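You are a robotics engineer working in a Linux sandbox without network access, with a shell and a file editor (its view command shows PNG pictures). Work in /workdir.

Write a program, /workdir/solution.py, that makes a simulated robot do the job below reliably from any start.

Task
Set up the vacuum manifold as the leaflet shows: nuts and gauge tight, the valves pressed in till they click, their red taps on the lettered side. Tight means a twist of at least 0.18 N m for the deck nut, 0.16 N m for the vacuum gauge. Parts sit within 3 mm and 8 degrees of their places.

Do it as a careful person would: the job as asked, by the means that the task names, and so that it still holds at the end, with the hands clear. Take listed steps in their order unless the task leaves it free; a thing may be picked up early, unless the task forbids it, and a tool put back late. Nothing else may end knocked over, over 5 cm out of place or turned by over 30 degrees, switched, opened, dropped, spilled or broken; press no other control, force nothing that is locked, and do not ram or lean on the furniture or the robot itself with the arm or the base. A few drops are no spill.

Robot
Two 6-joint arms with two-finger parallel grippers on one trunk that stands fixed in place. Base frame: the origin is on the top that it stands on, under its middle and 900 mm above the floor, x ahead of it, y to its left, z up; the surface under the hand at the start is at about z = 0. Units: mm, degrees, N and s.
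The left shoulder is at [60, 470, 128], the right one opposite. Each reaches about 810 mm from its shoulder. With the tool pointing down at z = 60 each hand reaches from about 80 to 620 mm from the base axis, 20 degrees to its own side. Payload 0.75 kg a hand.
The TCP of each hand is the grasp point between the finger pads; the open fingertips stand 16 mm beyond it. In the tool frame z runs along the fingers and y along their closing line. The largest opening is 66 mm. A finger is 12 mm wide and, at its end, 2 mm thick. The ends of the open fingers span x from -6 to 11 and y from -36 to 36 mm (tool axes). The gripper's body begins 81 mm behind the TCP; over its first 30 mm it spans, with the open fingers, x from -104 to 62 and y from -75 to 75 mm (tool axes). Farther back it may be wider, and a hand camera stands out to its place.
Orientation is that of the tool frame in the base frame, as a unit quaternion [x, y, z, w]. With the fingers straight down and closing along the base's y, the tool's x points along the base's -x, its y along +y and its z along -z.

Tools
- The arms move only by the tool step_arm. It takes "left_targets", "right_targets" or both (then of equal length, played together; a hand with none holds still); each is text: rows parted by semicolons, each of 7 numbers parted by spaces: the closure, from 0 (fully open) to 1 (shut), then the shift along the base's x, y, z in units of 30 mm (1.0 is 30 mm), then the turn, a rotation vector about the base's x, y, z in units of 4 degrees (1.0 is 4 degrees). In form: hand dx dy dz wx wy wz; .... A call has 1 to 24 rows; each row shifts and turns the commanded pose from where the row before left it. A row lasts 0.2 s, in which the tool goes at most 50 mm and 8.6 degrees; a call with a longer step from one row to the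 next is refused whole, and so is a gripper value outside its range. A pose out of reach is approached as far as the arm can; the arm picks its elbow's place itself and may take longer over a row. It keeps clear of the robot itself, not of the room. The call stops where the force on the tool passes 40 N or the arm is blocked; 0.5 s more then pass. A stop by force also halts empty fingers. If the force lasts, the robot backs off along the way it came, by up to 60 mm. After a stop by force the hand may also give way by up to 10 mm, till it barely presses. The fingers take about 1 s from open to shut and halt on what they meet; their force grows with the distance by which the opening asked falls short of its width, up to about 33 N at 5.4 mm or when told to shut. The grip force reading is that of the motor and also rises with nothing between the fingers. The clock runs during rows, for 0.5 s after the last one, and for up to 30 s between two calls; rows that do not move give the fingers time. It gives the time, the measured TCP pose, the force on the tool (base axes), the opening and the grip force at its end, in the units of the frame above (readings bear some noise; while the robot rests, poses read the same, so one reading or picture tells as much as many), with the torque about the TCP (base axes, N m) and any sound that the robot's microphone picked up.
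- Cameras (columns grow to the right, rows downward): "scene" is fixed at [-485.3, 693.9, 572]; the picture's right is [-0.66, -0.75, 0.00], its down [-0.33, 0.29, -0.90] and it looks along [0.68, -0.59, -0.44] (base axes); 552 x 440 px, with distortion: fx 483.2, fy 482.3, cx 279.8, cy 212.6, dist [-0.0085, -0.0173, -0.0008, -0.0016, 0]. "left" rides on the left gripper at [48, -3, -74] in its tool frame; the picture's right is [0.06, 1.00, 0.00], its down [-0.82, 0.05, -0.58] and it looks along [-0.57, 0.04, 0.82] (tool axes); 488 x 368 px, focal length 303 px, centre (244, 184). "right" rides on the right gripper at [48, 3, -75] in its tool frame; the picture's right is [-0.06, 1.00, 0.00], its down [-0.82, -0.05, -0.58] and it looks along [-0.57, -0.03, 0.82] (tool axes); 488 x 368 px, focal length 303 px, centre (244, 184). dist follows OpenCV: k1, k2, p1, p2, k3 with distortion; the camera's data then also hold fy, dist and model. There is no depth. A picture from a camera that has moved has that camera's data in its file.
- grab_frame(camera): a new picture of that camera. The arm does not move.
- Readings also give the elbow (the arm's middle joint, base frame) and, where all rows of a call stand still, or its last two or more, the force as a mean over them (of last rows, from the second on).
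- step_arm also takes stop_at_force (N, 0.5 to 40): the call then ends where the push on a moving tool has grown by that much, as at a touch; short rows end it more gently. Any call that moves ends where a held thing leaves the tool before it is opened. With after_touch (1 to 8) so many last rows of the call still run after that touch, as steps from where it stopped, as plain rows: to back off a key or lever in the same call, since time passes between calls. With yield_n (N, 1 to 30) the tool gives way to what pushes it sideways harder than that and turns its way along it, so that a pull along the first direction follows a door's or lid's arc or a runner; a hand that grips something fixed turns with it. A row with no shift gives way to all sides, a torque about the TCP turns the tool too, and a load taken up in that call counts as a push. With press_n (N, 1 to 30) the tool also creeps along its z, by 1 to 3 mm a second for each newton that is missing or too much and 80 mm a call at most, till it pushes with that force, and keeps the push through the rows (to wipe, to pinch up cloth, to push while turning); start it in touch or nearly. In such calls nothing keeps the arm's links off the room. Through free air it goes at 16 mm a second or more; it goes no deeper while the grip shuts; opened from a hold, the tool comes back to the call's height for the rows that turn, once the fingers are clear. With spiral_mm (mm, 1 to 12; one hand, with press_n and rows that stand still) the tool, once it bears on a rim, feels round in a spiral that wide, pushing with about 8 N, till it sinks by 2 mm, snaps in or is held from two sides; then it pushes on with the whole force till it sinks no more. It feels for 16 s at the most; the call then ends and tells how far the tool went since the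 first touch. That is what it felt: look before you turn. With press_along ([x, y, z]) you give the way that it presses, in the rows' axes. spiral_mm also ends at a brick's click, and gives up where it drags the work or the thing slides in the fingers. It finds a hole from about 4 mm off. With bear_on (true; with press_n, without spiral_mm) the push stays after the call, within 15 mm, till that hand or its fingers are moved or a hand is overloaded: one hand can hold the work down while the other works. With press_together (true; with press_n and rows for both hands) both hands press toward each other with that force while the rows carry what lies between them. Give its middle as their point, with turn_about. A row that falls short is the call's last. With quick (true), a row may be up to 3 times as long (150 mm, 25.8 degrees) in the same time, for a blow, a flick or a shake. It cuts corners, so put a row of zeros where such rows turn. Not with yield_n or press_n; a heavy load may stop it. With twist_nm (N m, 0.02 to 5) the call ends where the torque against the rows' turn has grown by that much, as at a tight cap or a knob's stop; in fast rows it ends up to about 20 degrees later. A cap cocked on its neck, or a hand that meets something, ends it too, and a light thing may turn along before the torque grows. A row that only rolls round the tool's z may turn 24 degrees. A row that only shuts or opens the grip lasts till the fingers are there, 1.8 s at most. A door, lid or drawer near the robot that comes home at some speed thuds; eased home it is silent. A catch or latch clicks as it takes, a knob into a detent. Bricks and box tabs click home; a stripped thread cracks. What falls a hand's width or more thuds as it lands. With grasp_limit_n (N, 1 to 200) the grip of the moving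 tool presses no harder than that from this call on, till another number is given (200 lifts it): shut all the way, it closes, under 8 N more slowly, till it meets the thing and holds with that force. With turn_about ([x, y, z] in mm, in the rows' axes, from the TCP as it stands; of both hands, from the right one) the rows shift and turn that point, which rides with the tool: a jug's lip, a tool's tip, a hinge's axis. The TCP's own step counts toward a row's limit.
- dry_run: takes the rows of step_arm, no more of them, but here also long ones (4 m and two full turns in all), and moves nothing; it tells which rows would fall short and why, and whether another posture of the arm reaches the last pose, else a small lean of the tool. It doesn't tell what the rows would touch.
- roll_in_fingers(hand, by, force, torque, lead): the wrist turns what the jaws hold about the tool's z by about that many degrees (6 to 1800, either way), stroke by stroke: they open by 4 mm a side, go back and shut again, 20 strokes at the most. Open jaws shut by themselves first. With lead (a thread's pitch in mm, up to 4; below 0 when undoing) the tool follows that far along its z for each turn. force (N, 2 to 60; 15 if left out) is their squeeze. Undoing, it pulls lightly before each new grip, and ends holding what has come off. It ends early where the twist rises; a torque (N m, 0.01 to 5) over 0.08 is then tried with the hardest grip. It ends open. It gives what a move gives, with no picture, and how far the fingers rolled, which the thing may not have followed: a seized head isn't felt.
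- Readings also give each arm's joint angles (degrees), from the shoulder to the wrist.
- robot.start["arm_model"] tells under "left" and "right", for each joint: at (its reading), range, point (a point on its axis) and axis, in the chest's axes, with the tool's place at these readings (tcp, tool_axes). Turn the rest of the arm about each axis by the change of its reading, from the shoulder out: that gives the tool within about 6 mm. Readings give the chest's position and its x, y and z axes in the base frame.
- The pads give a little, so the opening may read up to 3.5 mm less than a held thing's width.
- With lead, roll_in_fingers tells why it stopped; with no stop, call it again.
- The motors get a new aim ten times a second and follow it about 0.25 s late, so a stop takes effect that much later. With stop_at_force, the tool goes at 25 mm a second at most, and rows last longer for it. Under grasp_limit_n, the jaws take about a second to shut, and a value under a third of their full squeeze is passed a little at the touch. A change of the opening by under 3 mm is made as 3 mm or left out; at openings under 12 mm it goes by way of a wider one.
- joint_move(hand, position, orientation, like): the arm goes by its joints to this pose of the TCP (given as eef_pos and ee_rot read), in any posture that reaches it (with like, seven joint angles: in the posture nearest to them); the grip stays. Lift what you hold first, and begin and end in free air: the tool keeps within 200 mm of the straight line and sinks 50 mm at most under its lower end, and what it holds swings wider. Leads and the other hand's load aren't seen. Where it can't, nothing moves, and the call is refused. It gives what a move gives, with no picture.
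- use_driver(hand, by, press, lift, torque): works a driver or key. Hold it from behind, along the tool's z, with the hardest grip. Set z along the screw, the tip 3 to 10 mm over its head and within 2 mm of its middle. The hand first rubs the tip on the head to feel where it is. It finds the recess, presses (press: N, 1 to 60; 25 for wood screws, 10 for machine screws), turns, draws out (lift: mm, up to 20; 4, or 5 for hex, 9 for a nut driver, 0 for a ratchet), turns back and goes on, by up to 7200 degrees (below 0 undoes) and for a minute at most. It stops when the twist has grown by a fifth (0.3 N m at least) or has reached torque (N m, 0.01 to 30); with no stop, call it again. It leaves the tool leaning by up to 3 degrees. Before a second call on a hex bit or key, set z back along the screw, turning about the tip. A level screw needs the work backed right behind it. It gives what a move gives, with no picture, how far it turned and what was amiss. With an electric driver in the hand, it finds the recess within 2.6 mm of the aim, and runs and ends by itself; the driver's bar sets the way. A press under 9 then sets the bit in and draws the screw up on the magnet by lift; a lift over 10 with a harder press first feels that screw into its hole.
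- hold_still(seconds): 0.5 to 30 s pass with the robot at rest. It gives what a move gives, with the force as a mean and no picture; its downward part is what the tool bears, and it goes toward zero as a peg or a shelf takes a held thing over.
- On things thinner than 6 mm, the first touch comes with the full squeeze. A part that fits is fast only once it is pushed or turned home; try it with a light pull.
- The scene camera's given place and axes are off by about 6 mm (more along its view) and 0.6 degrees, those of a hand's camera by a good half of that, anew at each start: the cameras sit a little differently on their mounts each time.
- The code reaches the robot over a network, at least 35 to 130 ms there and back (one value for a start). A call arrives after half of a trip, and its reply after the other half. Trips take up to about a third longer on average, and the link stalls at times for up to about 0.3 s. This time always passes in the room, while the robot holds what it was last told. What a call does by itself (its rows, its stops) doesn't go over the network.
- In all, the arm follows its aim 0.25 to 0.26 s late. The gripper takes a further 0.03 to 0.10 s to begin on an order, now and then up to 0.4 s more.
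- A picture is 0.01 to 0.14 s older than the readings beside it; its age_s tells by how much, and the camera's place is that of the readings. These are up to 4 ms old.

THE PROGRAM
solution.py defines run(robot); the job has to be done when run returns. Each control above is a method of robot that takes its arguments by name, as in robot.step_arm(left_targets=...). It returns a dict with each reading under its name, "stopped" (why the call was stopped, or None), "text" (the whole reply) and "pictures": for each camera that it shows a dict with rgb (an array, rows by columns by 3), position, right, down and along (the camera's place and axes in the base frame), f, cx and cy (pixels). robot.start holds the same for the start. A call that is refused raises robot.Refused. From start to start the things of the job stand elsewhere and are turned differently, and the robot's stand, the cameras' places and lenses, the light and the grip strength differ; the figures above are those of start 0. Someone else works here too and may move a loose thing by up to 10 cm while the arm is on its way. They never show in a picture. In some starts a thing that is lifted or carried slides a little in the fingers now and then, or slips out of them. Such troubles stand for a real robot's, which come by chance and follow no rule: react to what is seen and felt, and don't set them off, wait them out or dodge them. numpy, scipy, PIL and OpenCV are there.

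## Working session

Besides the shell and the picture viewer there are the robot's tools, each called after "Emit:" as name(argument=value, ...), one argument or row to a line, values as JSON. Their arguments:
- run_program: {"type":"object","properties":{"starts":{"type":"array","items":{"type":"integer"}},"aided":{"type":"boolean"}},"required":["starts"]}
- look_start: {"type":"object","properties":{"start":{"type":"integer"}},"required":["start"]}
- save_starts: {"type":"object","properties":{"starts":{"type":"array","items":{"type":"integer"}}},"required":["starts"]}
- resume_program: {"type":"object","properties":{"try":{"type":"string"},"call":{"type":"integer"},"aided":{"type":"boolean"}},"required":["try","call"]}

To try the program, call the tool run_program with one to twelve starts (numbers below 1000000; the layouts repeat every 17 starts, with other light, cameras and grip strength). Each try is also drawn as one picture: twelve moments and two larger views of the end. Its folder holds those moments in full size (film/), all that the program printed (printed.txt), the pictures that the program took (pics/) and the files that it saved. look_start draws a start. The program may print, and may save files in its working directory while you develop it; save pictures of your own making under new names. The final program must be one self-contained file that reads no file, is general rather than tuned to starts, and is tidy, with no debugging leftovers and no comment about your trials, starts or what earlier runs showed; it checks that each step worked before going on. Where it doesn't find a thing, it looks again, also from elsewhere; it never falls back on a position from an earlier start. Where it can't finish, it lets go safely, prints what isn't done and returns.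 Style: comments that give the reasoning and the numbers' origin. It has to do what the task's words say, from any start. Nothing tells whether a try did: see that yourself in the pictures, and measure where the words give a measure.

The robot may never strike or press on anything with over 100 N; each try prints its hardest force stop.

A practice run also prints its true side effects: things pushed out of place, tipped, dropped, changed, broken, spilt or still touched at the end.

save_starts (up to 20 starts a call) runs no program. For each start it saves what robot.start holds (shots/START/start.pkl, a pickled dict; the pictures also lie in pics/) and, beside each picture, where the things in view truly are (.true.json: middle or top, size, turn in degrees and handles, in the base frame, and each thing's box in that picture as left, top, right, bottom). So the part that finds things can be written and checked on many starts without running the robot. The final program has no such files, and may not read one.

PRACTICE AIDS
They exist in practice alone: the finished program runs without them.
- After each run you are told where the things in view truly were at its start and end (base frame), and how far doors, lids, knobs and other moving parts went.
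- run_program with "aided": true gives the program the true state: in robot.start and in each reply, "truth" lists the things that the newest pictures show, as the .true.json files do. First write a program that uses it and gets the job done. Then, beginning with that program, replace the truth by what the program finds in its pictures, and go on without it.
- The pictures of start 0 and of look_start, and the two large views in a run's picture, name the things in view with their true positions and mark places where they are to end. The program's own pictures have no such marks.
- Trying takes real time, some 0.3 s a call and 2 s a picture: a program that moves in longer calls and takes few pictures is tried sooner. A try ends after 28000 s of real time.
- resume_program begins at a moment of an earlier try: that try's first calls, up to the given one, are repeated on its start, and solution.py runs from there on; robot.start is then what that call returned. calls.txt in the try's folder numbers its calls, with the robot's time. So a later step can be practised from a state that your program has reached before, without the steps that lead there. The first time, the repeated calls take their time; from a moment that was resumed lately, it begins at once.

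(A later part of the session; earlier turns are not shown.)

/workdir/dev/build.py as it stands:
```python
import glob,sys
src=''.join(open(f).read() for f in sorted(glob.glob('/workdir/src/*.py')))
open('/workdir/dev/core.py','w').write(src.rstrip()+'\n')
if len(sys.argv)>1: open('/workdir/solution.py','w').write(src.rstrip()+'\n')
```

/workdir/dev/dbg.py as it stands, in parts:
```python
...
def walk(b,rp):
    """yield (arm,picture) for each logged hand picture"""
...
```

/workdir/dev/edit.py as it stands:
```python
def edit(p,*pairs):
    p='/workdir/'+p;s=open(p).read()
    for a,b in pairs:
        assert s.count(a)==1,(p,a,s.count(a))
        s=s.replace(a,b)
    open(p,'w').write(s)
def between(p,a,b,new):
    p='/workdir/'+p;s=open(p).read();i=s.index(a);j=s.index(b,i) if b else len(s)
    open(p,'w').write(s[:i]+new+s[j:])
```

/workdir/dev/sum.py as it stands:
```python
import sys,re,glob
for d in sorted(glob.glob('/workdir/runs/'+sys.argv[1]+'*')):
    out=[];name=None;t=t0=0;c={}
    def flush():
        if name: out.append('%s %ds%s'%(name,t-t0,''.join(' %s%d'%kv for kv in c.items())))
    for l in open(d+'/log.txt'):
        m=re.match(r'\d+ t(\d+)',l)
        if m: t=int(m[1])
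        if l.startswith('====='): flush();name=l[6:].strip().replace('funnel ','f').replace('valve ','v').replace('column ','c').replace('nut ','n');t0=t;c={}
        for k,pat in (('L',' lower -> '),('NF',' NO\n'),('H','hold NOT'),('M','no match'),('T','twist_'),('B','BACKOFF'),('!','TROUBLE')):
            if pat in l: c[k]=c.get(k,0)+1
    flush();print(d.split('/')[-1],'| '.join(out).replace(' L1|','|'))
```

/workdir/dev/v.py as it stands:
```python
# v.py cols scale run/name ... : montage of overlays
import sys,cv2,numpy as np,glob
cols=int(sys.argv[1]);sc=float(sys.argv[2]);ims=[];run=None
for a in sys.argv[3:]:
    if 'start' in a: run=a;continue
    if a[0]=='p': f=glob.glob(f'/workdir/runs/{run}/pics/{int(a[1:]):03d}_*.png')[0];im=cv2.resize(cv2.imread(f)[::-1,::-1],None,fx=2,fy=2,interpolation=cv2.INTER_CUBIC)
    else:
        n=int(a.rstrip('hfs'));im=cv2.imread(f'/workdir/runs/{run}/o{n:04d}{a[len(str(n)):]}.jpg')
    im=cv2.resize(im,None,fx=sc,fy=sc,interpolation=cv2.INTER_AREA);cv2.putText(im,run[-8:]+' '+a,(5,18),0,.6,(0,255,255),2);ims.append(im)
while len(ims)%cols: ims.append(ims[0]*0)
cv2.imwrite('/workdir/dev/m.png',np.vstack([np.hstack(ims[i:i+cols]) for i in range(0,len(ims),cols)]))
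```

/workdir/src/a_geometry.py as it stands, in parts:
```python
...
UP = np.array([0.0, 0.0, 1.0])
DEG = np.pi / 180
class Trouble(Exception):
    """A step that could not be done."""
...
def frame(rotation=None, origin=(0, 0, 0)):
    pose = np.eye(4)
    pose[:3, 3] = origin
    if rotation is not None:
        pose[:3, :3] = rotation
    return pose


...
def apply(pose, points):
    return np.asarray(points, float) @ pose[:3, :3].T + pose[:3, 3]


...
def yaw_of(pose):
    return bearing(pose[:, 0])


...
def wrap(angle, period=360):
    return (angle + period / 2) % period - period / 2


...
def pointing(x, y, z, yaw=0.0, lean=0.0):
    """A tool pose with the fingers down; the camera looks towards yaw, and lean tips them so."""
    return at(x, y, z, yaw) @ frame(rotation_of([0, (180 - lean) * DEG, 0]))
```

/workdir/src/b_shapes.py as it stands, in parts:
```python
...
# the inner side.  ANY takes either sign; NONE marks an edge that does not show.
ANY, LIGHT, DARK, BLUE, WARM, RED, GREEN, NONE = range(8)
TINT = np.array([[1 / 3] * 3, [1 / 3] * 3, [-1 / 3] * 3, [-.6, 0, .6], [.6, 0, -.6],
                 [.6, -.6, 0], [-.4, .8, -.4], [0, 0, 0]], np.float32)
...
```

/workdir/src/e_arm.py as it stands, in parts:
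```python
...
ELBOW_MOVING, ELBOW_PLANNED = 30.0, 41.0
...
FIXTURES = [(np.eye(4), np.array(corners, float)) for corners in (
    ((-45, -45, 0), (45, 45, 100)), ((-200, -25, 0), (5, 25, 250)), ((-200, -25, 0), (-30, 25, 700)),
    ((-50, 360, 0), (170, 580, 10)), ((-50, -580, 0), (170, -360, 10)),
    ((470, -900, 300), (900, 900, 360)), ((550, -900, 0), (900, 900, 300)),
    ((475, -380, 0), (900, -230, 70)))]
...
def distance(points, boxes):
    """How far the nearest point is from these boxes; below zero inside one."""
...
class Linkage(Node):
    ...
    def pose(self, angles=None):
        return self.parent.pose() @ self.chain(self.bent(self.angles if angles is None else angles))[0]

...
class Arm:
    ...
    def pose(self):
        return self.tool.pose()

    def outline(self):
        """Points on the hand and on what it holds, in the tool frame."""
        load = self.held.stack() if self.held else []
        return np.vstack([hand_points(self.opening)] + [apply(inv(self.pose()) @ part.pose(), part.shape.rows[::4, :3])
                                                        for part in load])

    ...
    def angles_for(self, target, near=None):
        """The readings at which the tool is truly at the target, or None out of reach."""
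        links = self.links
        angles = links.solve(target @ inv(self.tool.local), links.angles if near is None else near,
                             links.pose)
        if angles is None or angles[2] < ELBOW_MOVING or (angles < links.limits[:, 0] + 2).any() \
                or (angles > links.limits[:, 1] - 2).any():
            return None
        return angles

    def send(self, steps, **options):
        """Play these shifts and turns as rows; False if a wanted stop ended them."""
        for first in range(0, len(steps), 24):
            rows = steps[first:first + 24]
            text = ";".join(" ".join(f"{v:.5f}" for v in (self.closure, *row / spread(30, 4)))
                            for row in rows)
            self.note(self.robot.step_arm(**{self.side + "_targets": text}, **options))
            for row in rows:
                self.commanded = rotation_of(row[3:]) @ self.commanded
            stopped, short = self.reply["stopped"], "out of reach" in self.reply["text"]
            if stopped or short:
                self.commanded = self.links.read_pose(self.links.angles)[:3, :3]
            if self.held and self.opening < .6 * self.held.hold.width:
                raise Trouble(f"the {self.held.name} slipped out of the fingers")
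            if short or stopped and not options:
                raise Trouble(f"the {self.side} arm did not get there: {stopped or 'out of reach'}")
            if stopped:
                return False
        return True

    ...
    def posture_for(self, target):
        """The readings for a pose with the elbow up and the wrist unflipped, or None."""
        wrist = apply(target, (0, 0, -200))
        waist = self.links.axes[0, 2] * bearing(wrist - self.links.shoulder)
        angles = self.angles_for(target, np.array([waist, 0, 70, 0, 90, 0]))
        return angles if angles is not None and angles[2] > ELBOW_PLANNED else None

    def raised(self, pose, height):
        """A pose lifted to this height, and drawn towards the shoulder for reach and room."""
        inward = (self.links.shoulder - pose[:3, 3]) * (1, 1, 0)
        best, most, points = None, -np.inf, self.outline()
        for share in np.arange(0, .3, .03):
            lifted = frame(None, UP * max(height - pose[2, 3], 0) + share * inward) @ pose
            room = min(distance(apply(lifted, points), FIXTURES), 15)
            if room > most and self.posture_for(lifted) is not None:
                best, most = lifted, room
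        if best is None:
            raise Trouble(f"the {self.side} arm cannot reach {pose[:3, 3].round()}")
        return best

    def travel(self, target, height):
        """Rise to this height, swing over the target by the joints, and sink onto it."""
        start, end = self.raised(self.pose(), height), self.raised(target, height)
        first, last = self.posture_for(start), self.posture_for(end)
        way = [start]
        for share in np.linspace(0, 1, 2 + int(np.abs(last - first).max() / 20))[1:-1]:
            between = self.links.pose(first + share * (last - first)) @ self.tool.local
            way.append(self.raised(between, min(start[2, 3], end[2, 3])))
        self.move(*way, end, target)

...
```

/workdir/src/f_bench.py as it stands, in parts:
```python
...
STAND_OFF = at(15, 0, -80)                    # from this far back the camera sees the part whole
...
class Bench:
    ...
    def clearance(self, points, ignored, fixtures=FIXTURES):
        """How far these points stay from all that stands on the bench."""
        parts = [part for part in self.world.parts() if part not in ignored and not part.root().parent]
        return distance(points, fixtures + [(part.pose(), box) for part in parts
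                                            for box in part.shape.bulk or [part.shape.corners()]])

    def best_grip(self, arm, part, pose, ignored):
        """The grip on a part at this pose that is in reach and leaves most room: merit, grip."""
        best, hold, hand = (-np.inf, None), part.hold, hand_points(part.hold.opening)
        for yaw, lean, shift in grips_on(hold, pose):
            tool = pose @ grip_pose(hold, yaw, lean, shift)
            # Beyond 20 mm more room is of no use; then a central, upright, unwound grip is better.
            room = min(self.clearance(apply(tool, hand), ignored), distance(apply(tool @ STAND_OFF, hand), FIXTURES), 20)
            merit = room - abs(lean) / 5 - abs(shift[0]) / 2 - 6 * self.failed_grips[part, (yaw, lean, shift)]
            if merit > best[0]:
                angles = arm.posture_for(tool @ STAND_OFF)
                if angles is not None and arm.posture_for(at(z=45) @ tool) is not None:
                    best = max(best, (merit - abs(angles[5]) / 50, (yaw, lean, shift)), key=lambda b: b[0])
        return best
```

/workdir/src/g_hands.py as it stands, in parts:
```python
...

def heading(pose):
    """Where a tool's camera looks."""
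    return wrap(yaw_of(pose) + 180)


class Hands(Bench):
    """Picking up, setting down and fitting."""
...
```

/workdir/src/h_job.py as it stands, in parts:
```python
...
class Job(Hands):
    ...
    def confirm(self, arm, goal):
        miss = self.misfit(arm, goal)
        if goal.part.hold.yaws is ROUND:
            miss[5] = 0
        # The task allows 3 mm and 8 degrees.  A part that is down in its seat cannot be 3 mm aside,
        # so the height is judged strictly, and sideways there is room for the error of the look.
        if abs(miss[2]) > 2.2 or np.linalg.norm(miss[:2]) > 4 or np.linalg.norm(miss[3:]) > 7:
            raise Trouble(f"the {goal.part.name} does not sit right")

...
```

```bash
cd /workdir; python dev/sum.py 047; for s in 59 60 62; do echo "--- $s"; grep -E "=====|DROP|BACKOFF|TROUBLE|PICKED|set down| find .*\(" runs/047_start$s/log.txt | sed -n '/===== gauge/,$p' | sed -E 's/BACKOFF insist:[0-9]+ > //' | cut -c1-150 | uniq -c | sed -E 's/^ +1 //' | head -75; done
```

```text
047_start59 survey 48s NF8| deck 111s M2 NF1 L2| gauge 1207s B6 NF121 M11 !1| v1 52s| c1 46s| f1 221s B6 !1| v2 51s| c2 122s B6 L1 !1| v3 0s B6 !1| n1 0s B6 !1
047_start60 survey 44s NF8| deck 42s| gauge 360s M2 B4 L1 T12| v1 62s| c1 55s| f1 161s L2 B1| v2 105s L3| c2 1951s B6 NF68 L3 M50 !1| v3 299s B6 NF23 !1| n1 257s L2 B1 T9
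047_start62 survey 35s NF6| deck 48s L1 M1| gauge 227s B1 NF1 L1 T6| v1 63s| c1 45s| f1 219s B6 !1| v2 64s| c2 167s B2 NF2 L4| v3 114s B6 NF3 !1| n1 289s L2 B1 H1 T9
--- 59
===== gauge
93 t182 r PICKED gauge w 42.2 heading -13 lean 0
DROP at (320, -290)
gauge: the gauge slipped out of the fingers fasten:1695 > dropping:16 > set_opening:1115 > play:995 > send:980
105 t209 r find gauge (385.8 -358.6 -0.0 yaw -0.0 tilt 0.0)
gauge: cannot find the gauge fasten:1694 > take:1486 > pick:1354 > in_place:1268 > relocate:1278
159 t420 r find gauge (376.5 -355.5 -0.0 yaw -0.9 tilt 0.0)
185 t511 r find gauge (390.8 -359.8 5.8 yaw 110.6 tilt 47.4)
205 t587 r find gauge (393.6 -361.0 5.9 yaw 124.0 tilt 50.2)
      2 gauge: cannot find the gauge fasten:1694 > take:1486 > pick:1354 > in_place:1268 > relocate:1278
304 t960 r find gauge (383.8 -346.7 0.0 yaw 124.6 tilt 0.0)
gauge: cannot find the gauge fasten:1694 > take:1486 > pick:1357 > in_place:1268 > relocate:1278
376 t1187 r find gauge (384.0 -365.2 5.9 yaw 108.4 tilt 49.7)
382 t1207 r find gauge (376.5 -355.4 -0.0 yaw 108.3 tilt 0.0)
gauge: cannot find the gauge fasten:1694 > take:1486 > pick:1357 > in_place:1268 > relocate:1278
TROUBLE gave up
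===== valve 1
445 t1390 l PICKED valve 1 w 12.7 heading -1 lean 0
===== column 1
478 t1437 l PICKED column 1 w 11.7 heading 14 lean 0
===== funnel 1
511 t1487 r PICKED funnel rack w 44.5 heading 1 lean 0
funnel 1: there is no free spot to pass the funnel rack to the left hand lay:1683 > take:1484 > pass_on:1474 > relay_spot:1466
513 t1520 r PICKED funnel rack w 44.5 heading 1 lean 0
funnel 1: there is no free spot to pass the funnel rack to the left hand lay:1683 > take:1484 > pass_on:1474 > relay_spot:1466
515 t1553 r PICKED funnel rack w 44.5 heading 1 lean 0
funnel 1: there is no free spot to pass the funnel rack to the left hand lay:1683 > take:1484 > pass_on:1474 > relay_spot:1466
517 t1586 r PICKED funnel rack w 44.5 heading 1 lean 0
funnel 1: there is no free spot to pass the funnel rack to the left hand lay:1683 > take:1484 > pass_on:1474 > relay_spot:1466
518 t1618 r PICKED funnel rack w 44.5 heading 1 lean 0
funnel 1: there is no free spot to pass the funnel rack to the left hand lay:1683 > take:1484 > pass_on:1474 > relay_spot:1466
519 t1650 r PICKED funnel rack w 44.5 heading 1 lean 0
funnel 1: there is no free spot to pass the funnel rack to the left hand lay:1683 > take:1484 > pass_on:1474 > relay_spot:1466
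TROUBLE gave up
===== valve 2
538 t1708 l PICKED valve 2 w 12.7 heading -0 lean 0
===== column 2
571 t1756 l PICKED column 2 w 11.8 heading 14 lean 0
DROP at (300, 350)
column 2: the column 2 slipped out of the fingers lay:1684 > dropping:16 > set_opening:1115 > play:995 > send:980
581 t1776 l find column 2 (301.6 388.7 5.8 yaw 160.9 tilt 88.3)
594 t1797 l PICKED column 2 w 11.6 heading -19 lean 2
596 t1799 l PICKED column 2 w 11.6 heading -19 lean 2
596 t1799 l set down at (150.0 60.0 6.1 yaw 105.4 tilt 89.3)
column 2: the left arm cannot reach [129. 162.  88.] lay:1683 > take:1486 > pick:1352 > travel:1111 > move:1026 > line:1021
619 t1836 l PICKED column 2 w 11.4 heading -77 lean 35
column 2: the left arm did not get there: out of reach lay:1684 > dropping:17 > fit:1568 > straight_in:1542 > poise:1537 > approach:1042 > move:1026 >
column 2: the left arm did not get there: out of reach back_off:1766 > move:1026 > follow:1009 > play:995 > send:982
      2 column 2: the left arm cannot reach [255. 144. 130.] back_off:1766 > raised:1100
TROUBLE gave up
===== valve 3
valve 3: the left arm cannot reach [255. 144. 130.] click_in:1707 > take:1486 > pick:1352 > travel:1105 > raised:1100
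      5 valve 3: the left arm cannot reach [255. 144. 130.] back_off:1766 > raised:1100
TROUBLE gave up
===== nut 1
nut 1: the left arm cannot reach [255. 144. 130.] fasten:1694 > take:1484 > pass_on:1471 > park:1193 > travel:1105 > raised:1100
      5 nut 1: the left arm cannot reach [255. 144. 130.] back_off:1766 > raised:1100
TROUBLE gave up
--- 60
===== gauge
50 t96 r find gauge (391.4 -297.1 -0.0 yaw -0.9 tilt 0.0)
63 t118 r PICKED gauge w 42.2 heading 42 lean 0
DROP at (340, -320)
gauge: the gauge slipped out of the fingers fasten:1695 > dropping:16 > set_opening:1115 > play:995 > send:980
73 t133 r find gauge (337.7 -323.0 3.3 yaw -1.3 tilt 3.2)
78 t143 r find gauge (338.0 -323.1 0.0 yaw -0.0 tilt 0.0)
91 t165 r PICKED gauge w 42.6 heading 15 lean 0
      3 gauge: the gauge does not sit right fasten:1702 > confirm:1679
===== valve 1
313 t467 l PICKED valve 1 w 12.5 heading -7 lean 0
===== column 1
358 t527 l PICKED column 1 w 12.3 heading 38 lean 0
===== funnel 1
401 t585 r PICKED funnel rack w 44.5 heading 0 lean 0
401 t585 r set down at (130.0 -150.0 0.0 yaw 0.0 tilt 0.0)
423 t651 l PICKED funnel 1 w 22.2 heading -105 lean 25
DROP at (150, -20)
funnel 1: the funnel 1 slipped out of the fingers lay:1684 > dropping:16 > set_opening:1115 > play:995 > send:980
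435 t675 r find funnel 1 (145.5 -25.7 -0.0 yaw -0.5 tilt 0.0)
449 t700 l PICKED funnel 1 w 21.3 heading -91 lean 15
===== valve 2
481 t742 l PICKED valve 2 w 12.5 heading -8 lean 0
===== column 2
564 t850 l PICKED column 2 w 11.6 heading 7 lean 0
DROP at (260, 330)
column 2: the column 2 slipped out of the fingers lay:1684 > dropping:16 > set_opening:1115 > play:995 > send:980
580 t888 l find column 2 (223.4 356.2 5.8 yaw 66.4 tilt 88.4)
593 t910 l PICKED column 2 w 11.4 heading -113 lean 2
595 t911 l PICKED column 2 w 11.4 heading -114 lean 2
595 t911 l set down at (330.0 290.0 5.9 yaw 142.3 tilt 89.6)
617 t947 l PICKED column 2 w 11.8 heading -34 lean 35
619 t950 l PICKED column 2 w 11.6 heading -34 lean 35
619 t950 l set down at (330.0 290.0 7.9 yaw -18.7 tilt 88.8)
640 t983 l PICKED column 2 w 13.5 heading -36 lean 34
654 t1018 r find manifold base (215.2 126.0 -0.1 yaw -67.5 tilt 0.0)
666 t1054 r find manifold base (215.3 126.5 -0.1 yaw -67.4 tilt 0.1)
678 t1091 r find manifold base (215.3 126.6 -0.1 yaw -67.4 tilt 0.1)
690 t1128 r find manifold base (215.4 126.4 -0.1 yaw -67.5 tilt 0.1)
702 t1165 r find manifold base (215.5 126.6 -0.1 yaw -67.5 tilt 0.1)
712 t1194 r find manifold base (215.3 126.7 -0.1 yaw -67.4 tilt 0.0)
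724 t1236 r find manifold base (215.5 126.4 -0.1 yaw -67.4 tilt 0.1)
736 t1272 r find manifold base (215.6 126.5 -0.1 yaw -67.5 tilt 0.1)
746 t1302 r find manifold base (215.5 126.5 -0.1 yaw -67.4 tilt 0.1)
756 t1335 r find manifold base (215.5 126.6 -0.1 yaw -67.4 tilt 0.0)
column 2: the column 2 does not go into its place lay:1684 > dropping:17 > fit:1577
770 t1381 r find manifold base (215.8 126.6 -0.1 yaw -67.5 tilt 0.0)
780 t1412 r find manifold base (215.7 126.5 -0.1 yaw -67.4 tilt 0.1)
792 t1453 r find manifold base (215.8 126.5 -0.1 yaw -67.4 tilt 0.0)
802 t1484 r find manifold base (215.6 126.6 -0.1 yaw -67.4 tilt 0.1)
812 t1517 r find manifold base (215.8 126.6 -0.1 yaw -67.4 tilt 0.1)
822 t1550 r find manifold base (215.8 126.6 -0.1 yaw -67.4 tilt 0.1)
832 t1583 r find manifold base (215.8 126.5 -0.1 yaw -67.4 tilt 0.1)
842 t1617 r find manifold base (215.8 126.5 -0.1 yaw -67.4 tilt 0.1)
852 t1650 r find manifold base (215.7 126.4 -0.0 yaw -67.4 tilt 0.0)
862 t1683 r find manifold base (215.8 126.5 -0.1 yaw -67.4 tilt 0.0)
column 2: the column 2 does not go into its place lay:1684 > dropping:17 > fit:1577
876 t1728 r find manifold base (216.0 126.4 -0.1 yaw -67.5 tilt 0.0)
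886 t1757 r find manifold base (215.8 126.5 -0.1 yaw -67.4 tilt 0.1)
896 t1791 r find manifold base (215.9 126.5 -0.1 yaw -67.5 tilt 0.0)
908 t1833 r find manifold base (216.1 126.4 -0.1 yaw -67.5 tilt 0.0)
918 t1863 r find manifold base (215.9 126.5 -0.1 yaw -67.5 tilt 0.0)
928 t1898 r find manifold base (215.9 126.4 -0.1 yaw -67.4 tilt 0.1)
938 t1934 r find manifold base (216.0 126.5 -0.1 yaw -67.4 tilt 0.1)
948 t1970 r find manifold base (216.0 126.4 -0.1 yaw -67.5 tilt 0.1)
958 t2005 r find manifold base (216.1 126.5 -0.1 yaw -67.5 tilt 0.1)
970 t2050 r find manifold base (216.2 126.5 -0.1 yaw -67.5 tilt 0.0)
column 2: the column 2 does not go into its place lay:1684 > dropping:17 > fit:1577
982 t2085 r find manifold base (216.1 126.3 -0.0 yaw -67.5 tilt 0.0)
992 t2120 r find manifold base (216.1 126.4 -0.1 yaw -67.5 tilt 0.1)
1002 t2155 r find manifold base (216.1 126.3 -0.1 yaw -67.4 tilt 0.1)
1012 t2190 r find manifold base (216.1 126.4 -0.1 yaw -67.5 tilt 0.1)
1022 t2225 r find manifold base (216.1 126.4 -0.1 yaw -67.4 tilt 0.1)
1032 t2259 r find manifold base (216.2 126.4 -0.1 yaw -67.5 tilt 0.1)
1044 t2304 r find manifold base (216.3 126.5 -0.1 yaw -67.5 tilt 0.0)
--- 62
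===== gauge
56 t104 r PICKED gauge w 42.7 heading 31 lean 20
DROP at (300, -310)
gauge: the gauge slipped out of the fingers fasten:1695 > dropping:16 > set_opening:1115 > play:995 > send:980
68 t128 r find gauge (434.0 -368.9 22.0 yaw 91.6 tilt 90.0)
81 t153 r PICKED gauge w 42.1 heading 0 lean 36
===== valve 1
195 t331 l PICKED valve 1 w 12.7 heading -8 lean 0
===== column 1
240 t392 l PICKED column 1 w 11.9 heading 7 lean 0
===== funnel 1
273 t440 r PICKED funnel rack w 44.6 heading 5 lean 0
funnel 1: there is no free spot to pass the funnel rack to the left hand lay:1683 > take:1484 > pass_on:1474 > relay_spot:1466
275 t472 r PICKED funnel rack w 44.6 heading 5 lean 1
funnel 1: there is no free spot to pass the funnel rack to the left hand lay:1683 > take:1484 > pass_on:1474 > relay_spot:1466
277 t505 r PICKED funnel rack w 44.6 heading 4 lean 1
funnel 1: there is no free spot to pass the funnel rack to the left hand lay:1683 > take:1484 > pass_on:1474 > relay_spot:1466
279 t538 r PICKED funnel rack w 44.6 heading 5 lean 1
funnel 1: there is no free spot to pass the funnel rack to the left hand lay:1683 > take:1484 > pass_on:1474 > relay_spot:1466
280 t570 r PICKED funnel rack w 44.6 heading 5 lean 1
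funnel 1: there is no free spot to pass the funnel rack to the left hand lay:1683 > take:1484 > pass_on:1474 > relay_spot:1466
281 t601 r PICKED funnel rack w 44.6 heading 5 lean 0
funnel 1: there is no free spot to pass the funnel rack to the left hand lay:1683 > take:1484 > pass_on:1474 > relay_spot:1466
TROUBLE gave up
===== valve 2
300 t659 l PICKED valve 2 w 12.7 heading -8 lean 0
===== column 2
345 t720 l PICKED column 2 w 11.6 heading 7 lean 0
DROP at (300, 320)
column 2: the column 2 slipped out of the fingers lay:1684 > dropping:16 > set_opening:1115 > play:995 > send:980
359 t757 l find column 2 (312.0 361.8 5.8 yaw 96.4 tilt 87.8)
372 t777 l PICKED column 2 w 11.3 heading -84 lean 1
374 t779 l PICKED column 2 w 11.3 heading -84 lean 1
374 t779 l set down at (150.0 70.0 6.0 yaw 98.9 tilt 88.9)
column 2: the left arm did not get there: out of reach lay:1683 > take:1486 > pick:1352 > travel:1111 > move:1026 > follow:1009 > play:995 > send:982
398 t818 l PICKED column 2 w 13.5 heading -78 lean 35
===== valve 3
451 t888 l PICKED valve 3 w 12.7 heading -8 lean 0
DROP at (330, 310)
valve 3: the valve 3 slipped out of the fingers click_in:1709 > dropping:16 > set_opening:1115 > play:995 > send:980
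468 t938 l find valve 3 (221.7 337.7 8.8 yaw -58.0 tilt 88.9)
483 t969 l PICKED valve 3 w 12.4 heading -179 lean 36
      5 valve 3: the left arm cannot reach [266. 110. 156.] click_in:1709 > dropping:17 > fit:1560 > travel:1105 > raised:1100
TROUBLE gave up
===== nut 1
507 t1008 r PICKED nut 1 w 24.3 heading 1 lean 0
507 t1008 r set down at (170.0 0.0 0.0 yaw 70.0 tilt 0.0)
530 t1047 l PICKED nut 1 w 24.3 heading -80 lean 0
DROP at (150, 80)
nut 1: the nut 1 slipped out of the fingers fasten:1695 > dropping:16 > set_opening:1115 > play:995 > send:980
541 t1063 l find nut 1 (155.4 78.2 -0.0 yaw 70.5 tilt 0.0)
555 t1085 l PICKED nut 1 w 24.3 heading 159 lean 0
```

```bash
cd /workdir && sed -n '/===== gauge/,/===== valve 1/p' runs/047_start60/log.txt | grep -E "SEAT|twist|lower|no match|BACK" | sed -E 's/ head pan.*//; s/tips.*Tz/Tz/' | cut -c1-150; sed -n '/===== valve 2/,/===== column 2/p' runs/047_start60/log.txt | grep -E "SEAT|lower|no match|BACK|press" | cut -c1-150; n=$(grep -E "SEAT gauge" runs/047_start60/log.txt | awk '{print $1"s"}' | tr '\n' ' '); python dev/v.py 2 .6 047_start60 $n
```

```text
   no match gauge 0.04
gauge: the gauge slipped out of the fingers BACKOFF insist:1774 > fasten:1695 > dropping:16 > set_opening:1115 > play:995 > send:980
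   no match gauge 0.38
104 t182 r lower -> height 1.4 miss [-0.48  1.52]
125 t211 r twist_=0.12 Tz -0.01 j6 160 w 42.9  
142 t237 r twist_=0.12 Tz 0.07 j6 159 w 42.8  
153 t256 r twist_=0.12 Tz 0.1 j6 159 w 42.6  
164 t275 r twist_=0.12 Tz 0.05 j6 159 w 42.6  
175 t292 r twist_=0.12 Tz -0.15 j6 7 w 42.9 row 9: the torque grew by the amount asked 
197 t320 r twist_=0.25 Tz -0.13 j6 -84 w 42.2 row 7: the torque grew by the amount asked 
200 t323 r SEAT gauge:203/230 0.89 [-0.3   0.22  2.39  0.19 -0.52  0.02] base (214.6 125.8 -0.3 yaw -67.4 tilt 0.2)
gauge: the gauge does not sit right BACKOFF insist:1774 > fasten:1702 > confirm:1679
213 t342 r twist_=0.12 Tz -0.25 j6 -158 w 42.6 row 2: the torque grew by the amount asked 
224 t354 r twist_=0.25 Tz -0.1 j6 -94 w 42.8 row 4: the torque grew by the amount asked 
227 t358 r SEAT gauge:198/230 0.87 [-0.41  0.24  2.35  0.35 -0.57 -0.01] base (214.6 125.8 -0.2 yaw -67.4 tilt 0.2)
gauge: the gauge does not sit right BACKOFF insist:1774 > fasten:1702 > confirm:1679
246 t383 r twist_=0.12 Tz -0.21 j6 -156 w 42.6 row 2: the torque grew by the amount asked 
257 t395 r twist_=0.25 Tz -0.29 j6 -96 w 42.8 row 3: the torque grew by the amount asked 
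260 t398 r SEAT gauge:201/231 0.89 [-0.29  0.2   2.41  0.4  -0.63 -0.  ] base (214.7 125.9 -0.0 yaw -67.4 tilt 0.2)
gauge: the gauge does not sit right BACKOFF insist:1774 > fasten:1702 > confirm:1679
279 t423 r twist_=0.12 Tz -0.24 j6 -157 w 42.6 row 2: the torque grew by the amount asked 
296 t443 r twist_=0.25 Tz -0.09 j6 -95 w 42.8 row 3: the torque grew by the amount asked 
299 t446 r SEAT gauge:203/231 0.89 [-0.31  0.2   2.18  0.42 -0.49  0.  ] base (214.4 126.0 0.1 yaw -67.4 tilt 0.2)
510 t778 l lower -> height 17.9 miss [ 2.05 -6.45]
520 t791 l lower -> height 8.2 miss [-0.72 -0.27]
545 t822 l lower -> height 6.0 miss [ 0.1  -0.81]
547 t825 l press_=15 tips [213.69 139.1   86.51] F [ 1.5 -3.6 20.9] Tz 0.04 j6 -89 w 12.5  heard: snap
548 t826 l press_=1 tips [213.5  139.35  86.6 ] F [-1.1  0.7  0.8] Tz -0.03 j6 -89 w 12.5  
551 t829 l SEAT valve 2:134/147 0.92 [ 0.09 -0.02 -0.24  0.63 -0.8   0.17] base (214.9 128.0 -0.6 yaw -67.3 tilt 0.2)
```

View /workdir/dev/m.png

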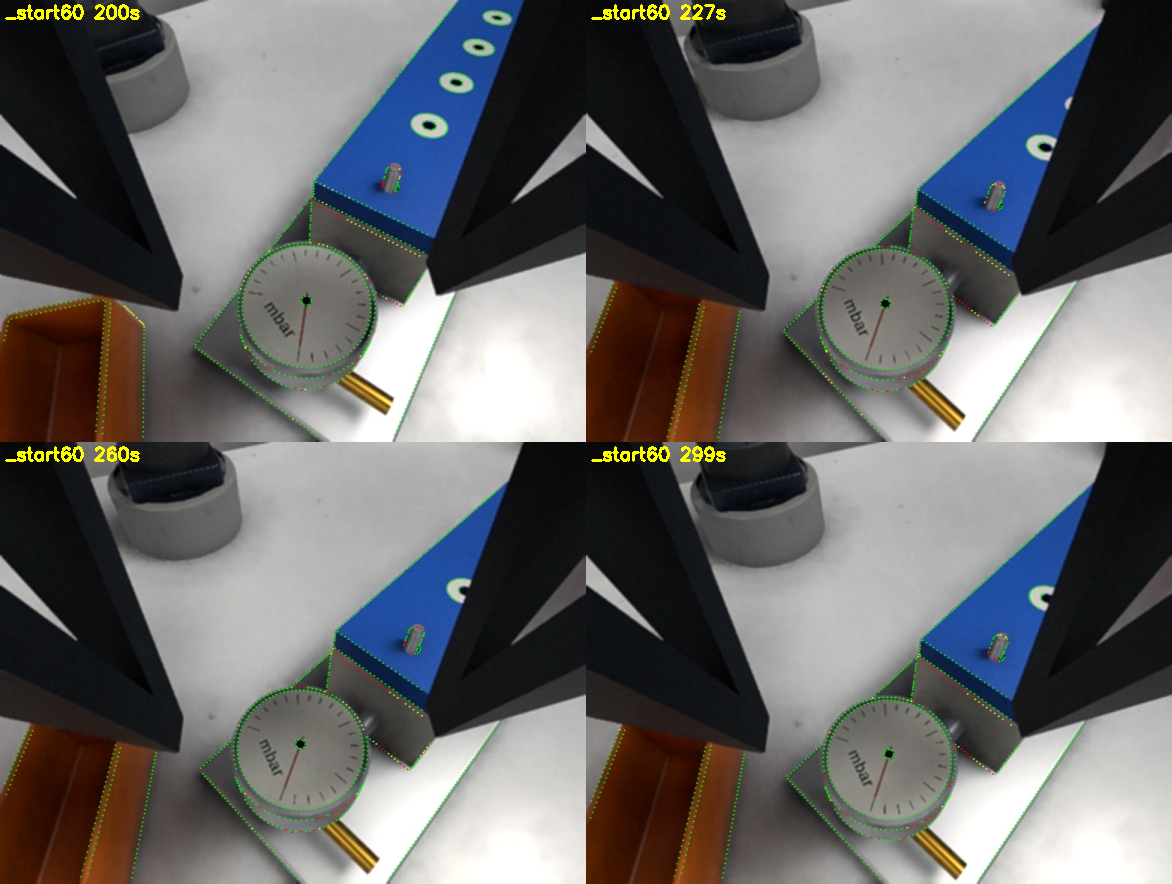

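```bash
cd /workdir && python - <<'E'
import sys; sys.path.insert(0,'dev')
from edit import *
edit('src/h_job.py',('abs(miss[2]) > 2.2 or','abs(miss[2]) > 2.8 or'))
edit('src/g_hands.py',('''def heading(pose):
    """Where a tool's camera looks."""
    return wrap(yaw_of(pose) + 180)


''',''))
edit('src/a_geometry.py',('''(180 - lean) * DEG, 0]))
''','''(180 - lean) * DEG, 0]))


def heading(pose):
    """Where a tool's camera looks."""
    return wrap(yaw_of(pose) + 180)
'''))
between('src/e_arm.py','''        if angles is None or angles[2] < ELBOW_MOVING''','''    def send(self''','''        low, high = links.limits[:, 0] + 2, links.limits[:, 1] - 2
        low[2] = ELBOW_MOVING
        # An arm that has got beyond these bounds has to be able to come back.
        low, high = np.minimum(low, links.angles - .5), np.maximum(high, links.angles + .5)
        return angles if angles is not None and (low < angles).all() and (angles < high).all() else None

''')
between('src/e_arm.py','''    def raised(self''','''    def travel(self''','''    def raised(self, pose, height):
        """A pose lifted to this height, drawn towards the shoulder for reach and room, and if need be upright."""
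        inward = (self.links.shoulder - pose[:3, 3]) * (1, 1, 0)
        best, most, points = None, -np.inf, self.outline()
        for turned in pose, pointing(*pose[:3, 3], heading(pose)):
            for share in np.arange(0, .3, .03):
                lifted = frame(None, UP * max(height - pose[2, 3], 0) + share * inward) @ turned
                room = min(distance(apply(lifted, points), FIXTURES), 15)
                if room > most and self.posture_for(lifted) is not None:
                    best, most = lifted, room
            if best is not None:
                return best
        raise Trouble(f"the {self.side} arm cannot reach {pose[:3, 3].round()}")

''')
E
python dev/build.py x && export OMP_NUM_THREADS=1 OPENBLAS_NUM_THREADS=1 && awk 'length>120{print FILENAME": "FNR": "length}' solution.py; python - <<'E'
import ast,re,collections
s=open('/workdir/solution.py').read();t=ast.parse(s)
names=collections.Counter(re.findall(r'[A-Za-z_]\w*',s))
for n in ast.walk(t):
    c=[]
    if isinstance(n,(ast.FunctionDef,ast.ClassDef)): c=[n.name]
    if isinstance(n,ast.Name) and isinstance(n.ctx,ast.Store): c=[n.id]
    if isinstance(n,ast.Attribute) and isinstance(n.ctx,ast.Store): c=[n.attr]
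    if isinstance(n,ast.alias): c=[n.asname or n.name]
    for x in c:
        if names[x]<2: print('unused',x)
E
grep -n -i -E "trial|start [0-9]|earlier|debug|TODO|open\(" solution.py; timeout 100 python dev/t_plan.py 7 | cut -c1-300
```

```text
solution.py: 1307: 121
unused LIGHT
7 waste trough relay[170.0, -120.0] | valve 1 clear(-3, 'left', [207.0, 462.0, 129.0]) merit-3 | column 1 clear(5, 'left', [207.0, 510.0, 124.0]) merit5 | funnel 1 merit0 relay[150.0, -100.0] | funnel 2 merit3 | funnel 3 merit2 | funnel 4 merit5
```

```bash
cd /workdir && python - <<'E'
import sys; sys.path.insert(0,'dev')
from edit import *
edit('src/b_shapes.py',('ANY, LIGHT, DARK, BLUE, WARM, RED, GREEN, NONE = range(8)','ANY, DARK, BLUE, WARM, RED, GREEN, NONE = range(7)'),
('np.array([[1 / 3] * 3, [1 / 3] * 3, [-1 / 3] * 3,','np.array([[1 / 3] * 3, [-1 / 3] * 3,'))
edit('src/f_bench.py',('''            room = min(self.clearance(apply(tool, hand), ignored), distance(apply(tool @ STAND_OFF, hand), FIXTURES), 20)
''','''            room = min(self.clearance(apply(tool, hand), ignored),
                       distance(apply(tool @ STAND_OFF, hand), FIXTURES), 20)
'''))
E
python dev/build.py x && cp -r src src_bak48 && cp solution.py dev/solution48.py && awk 'length>120' solution.py; python -c "import solution"
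```

```text
(no output)
```

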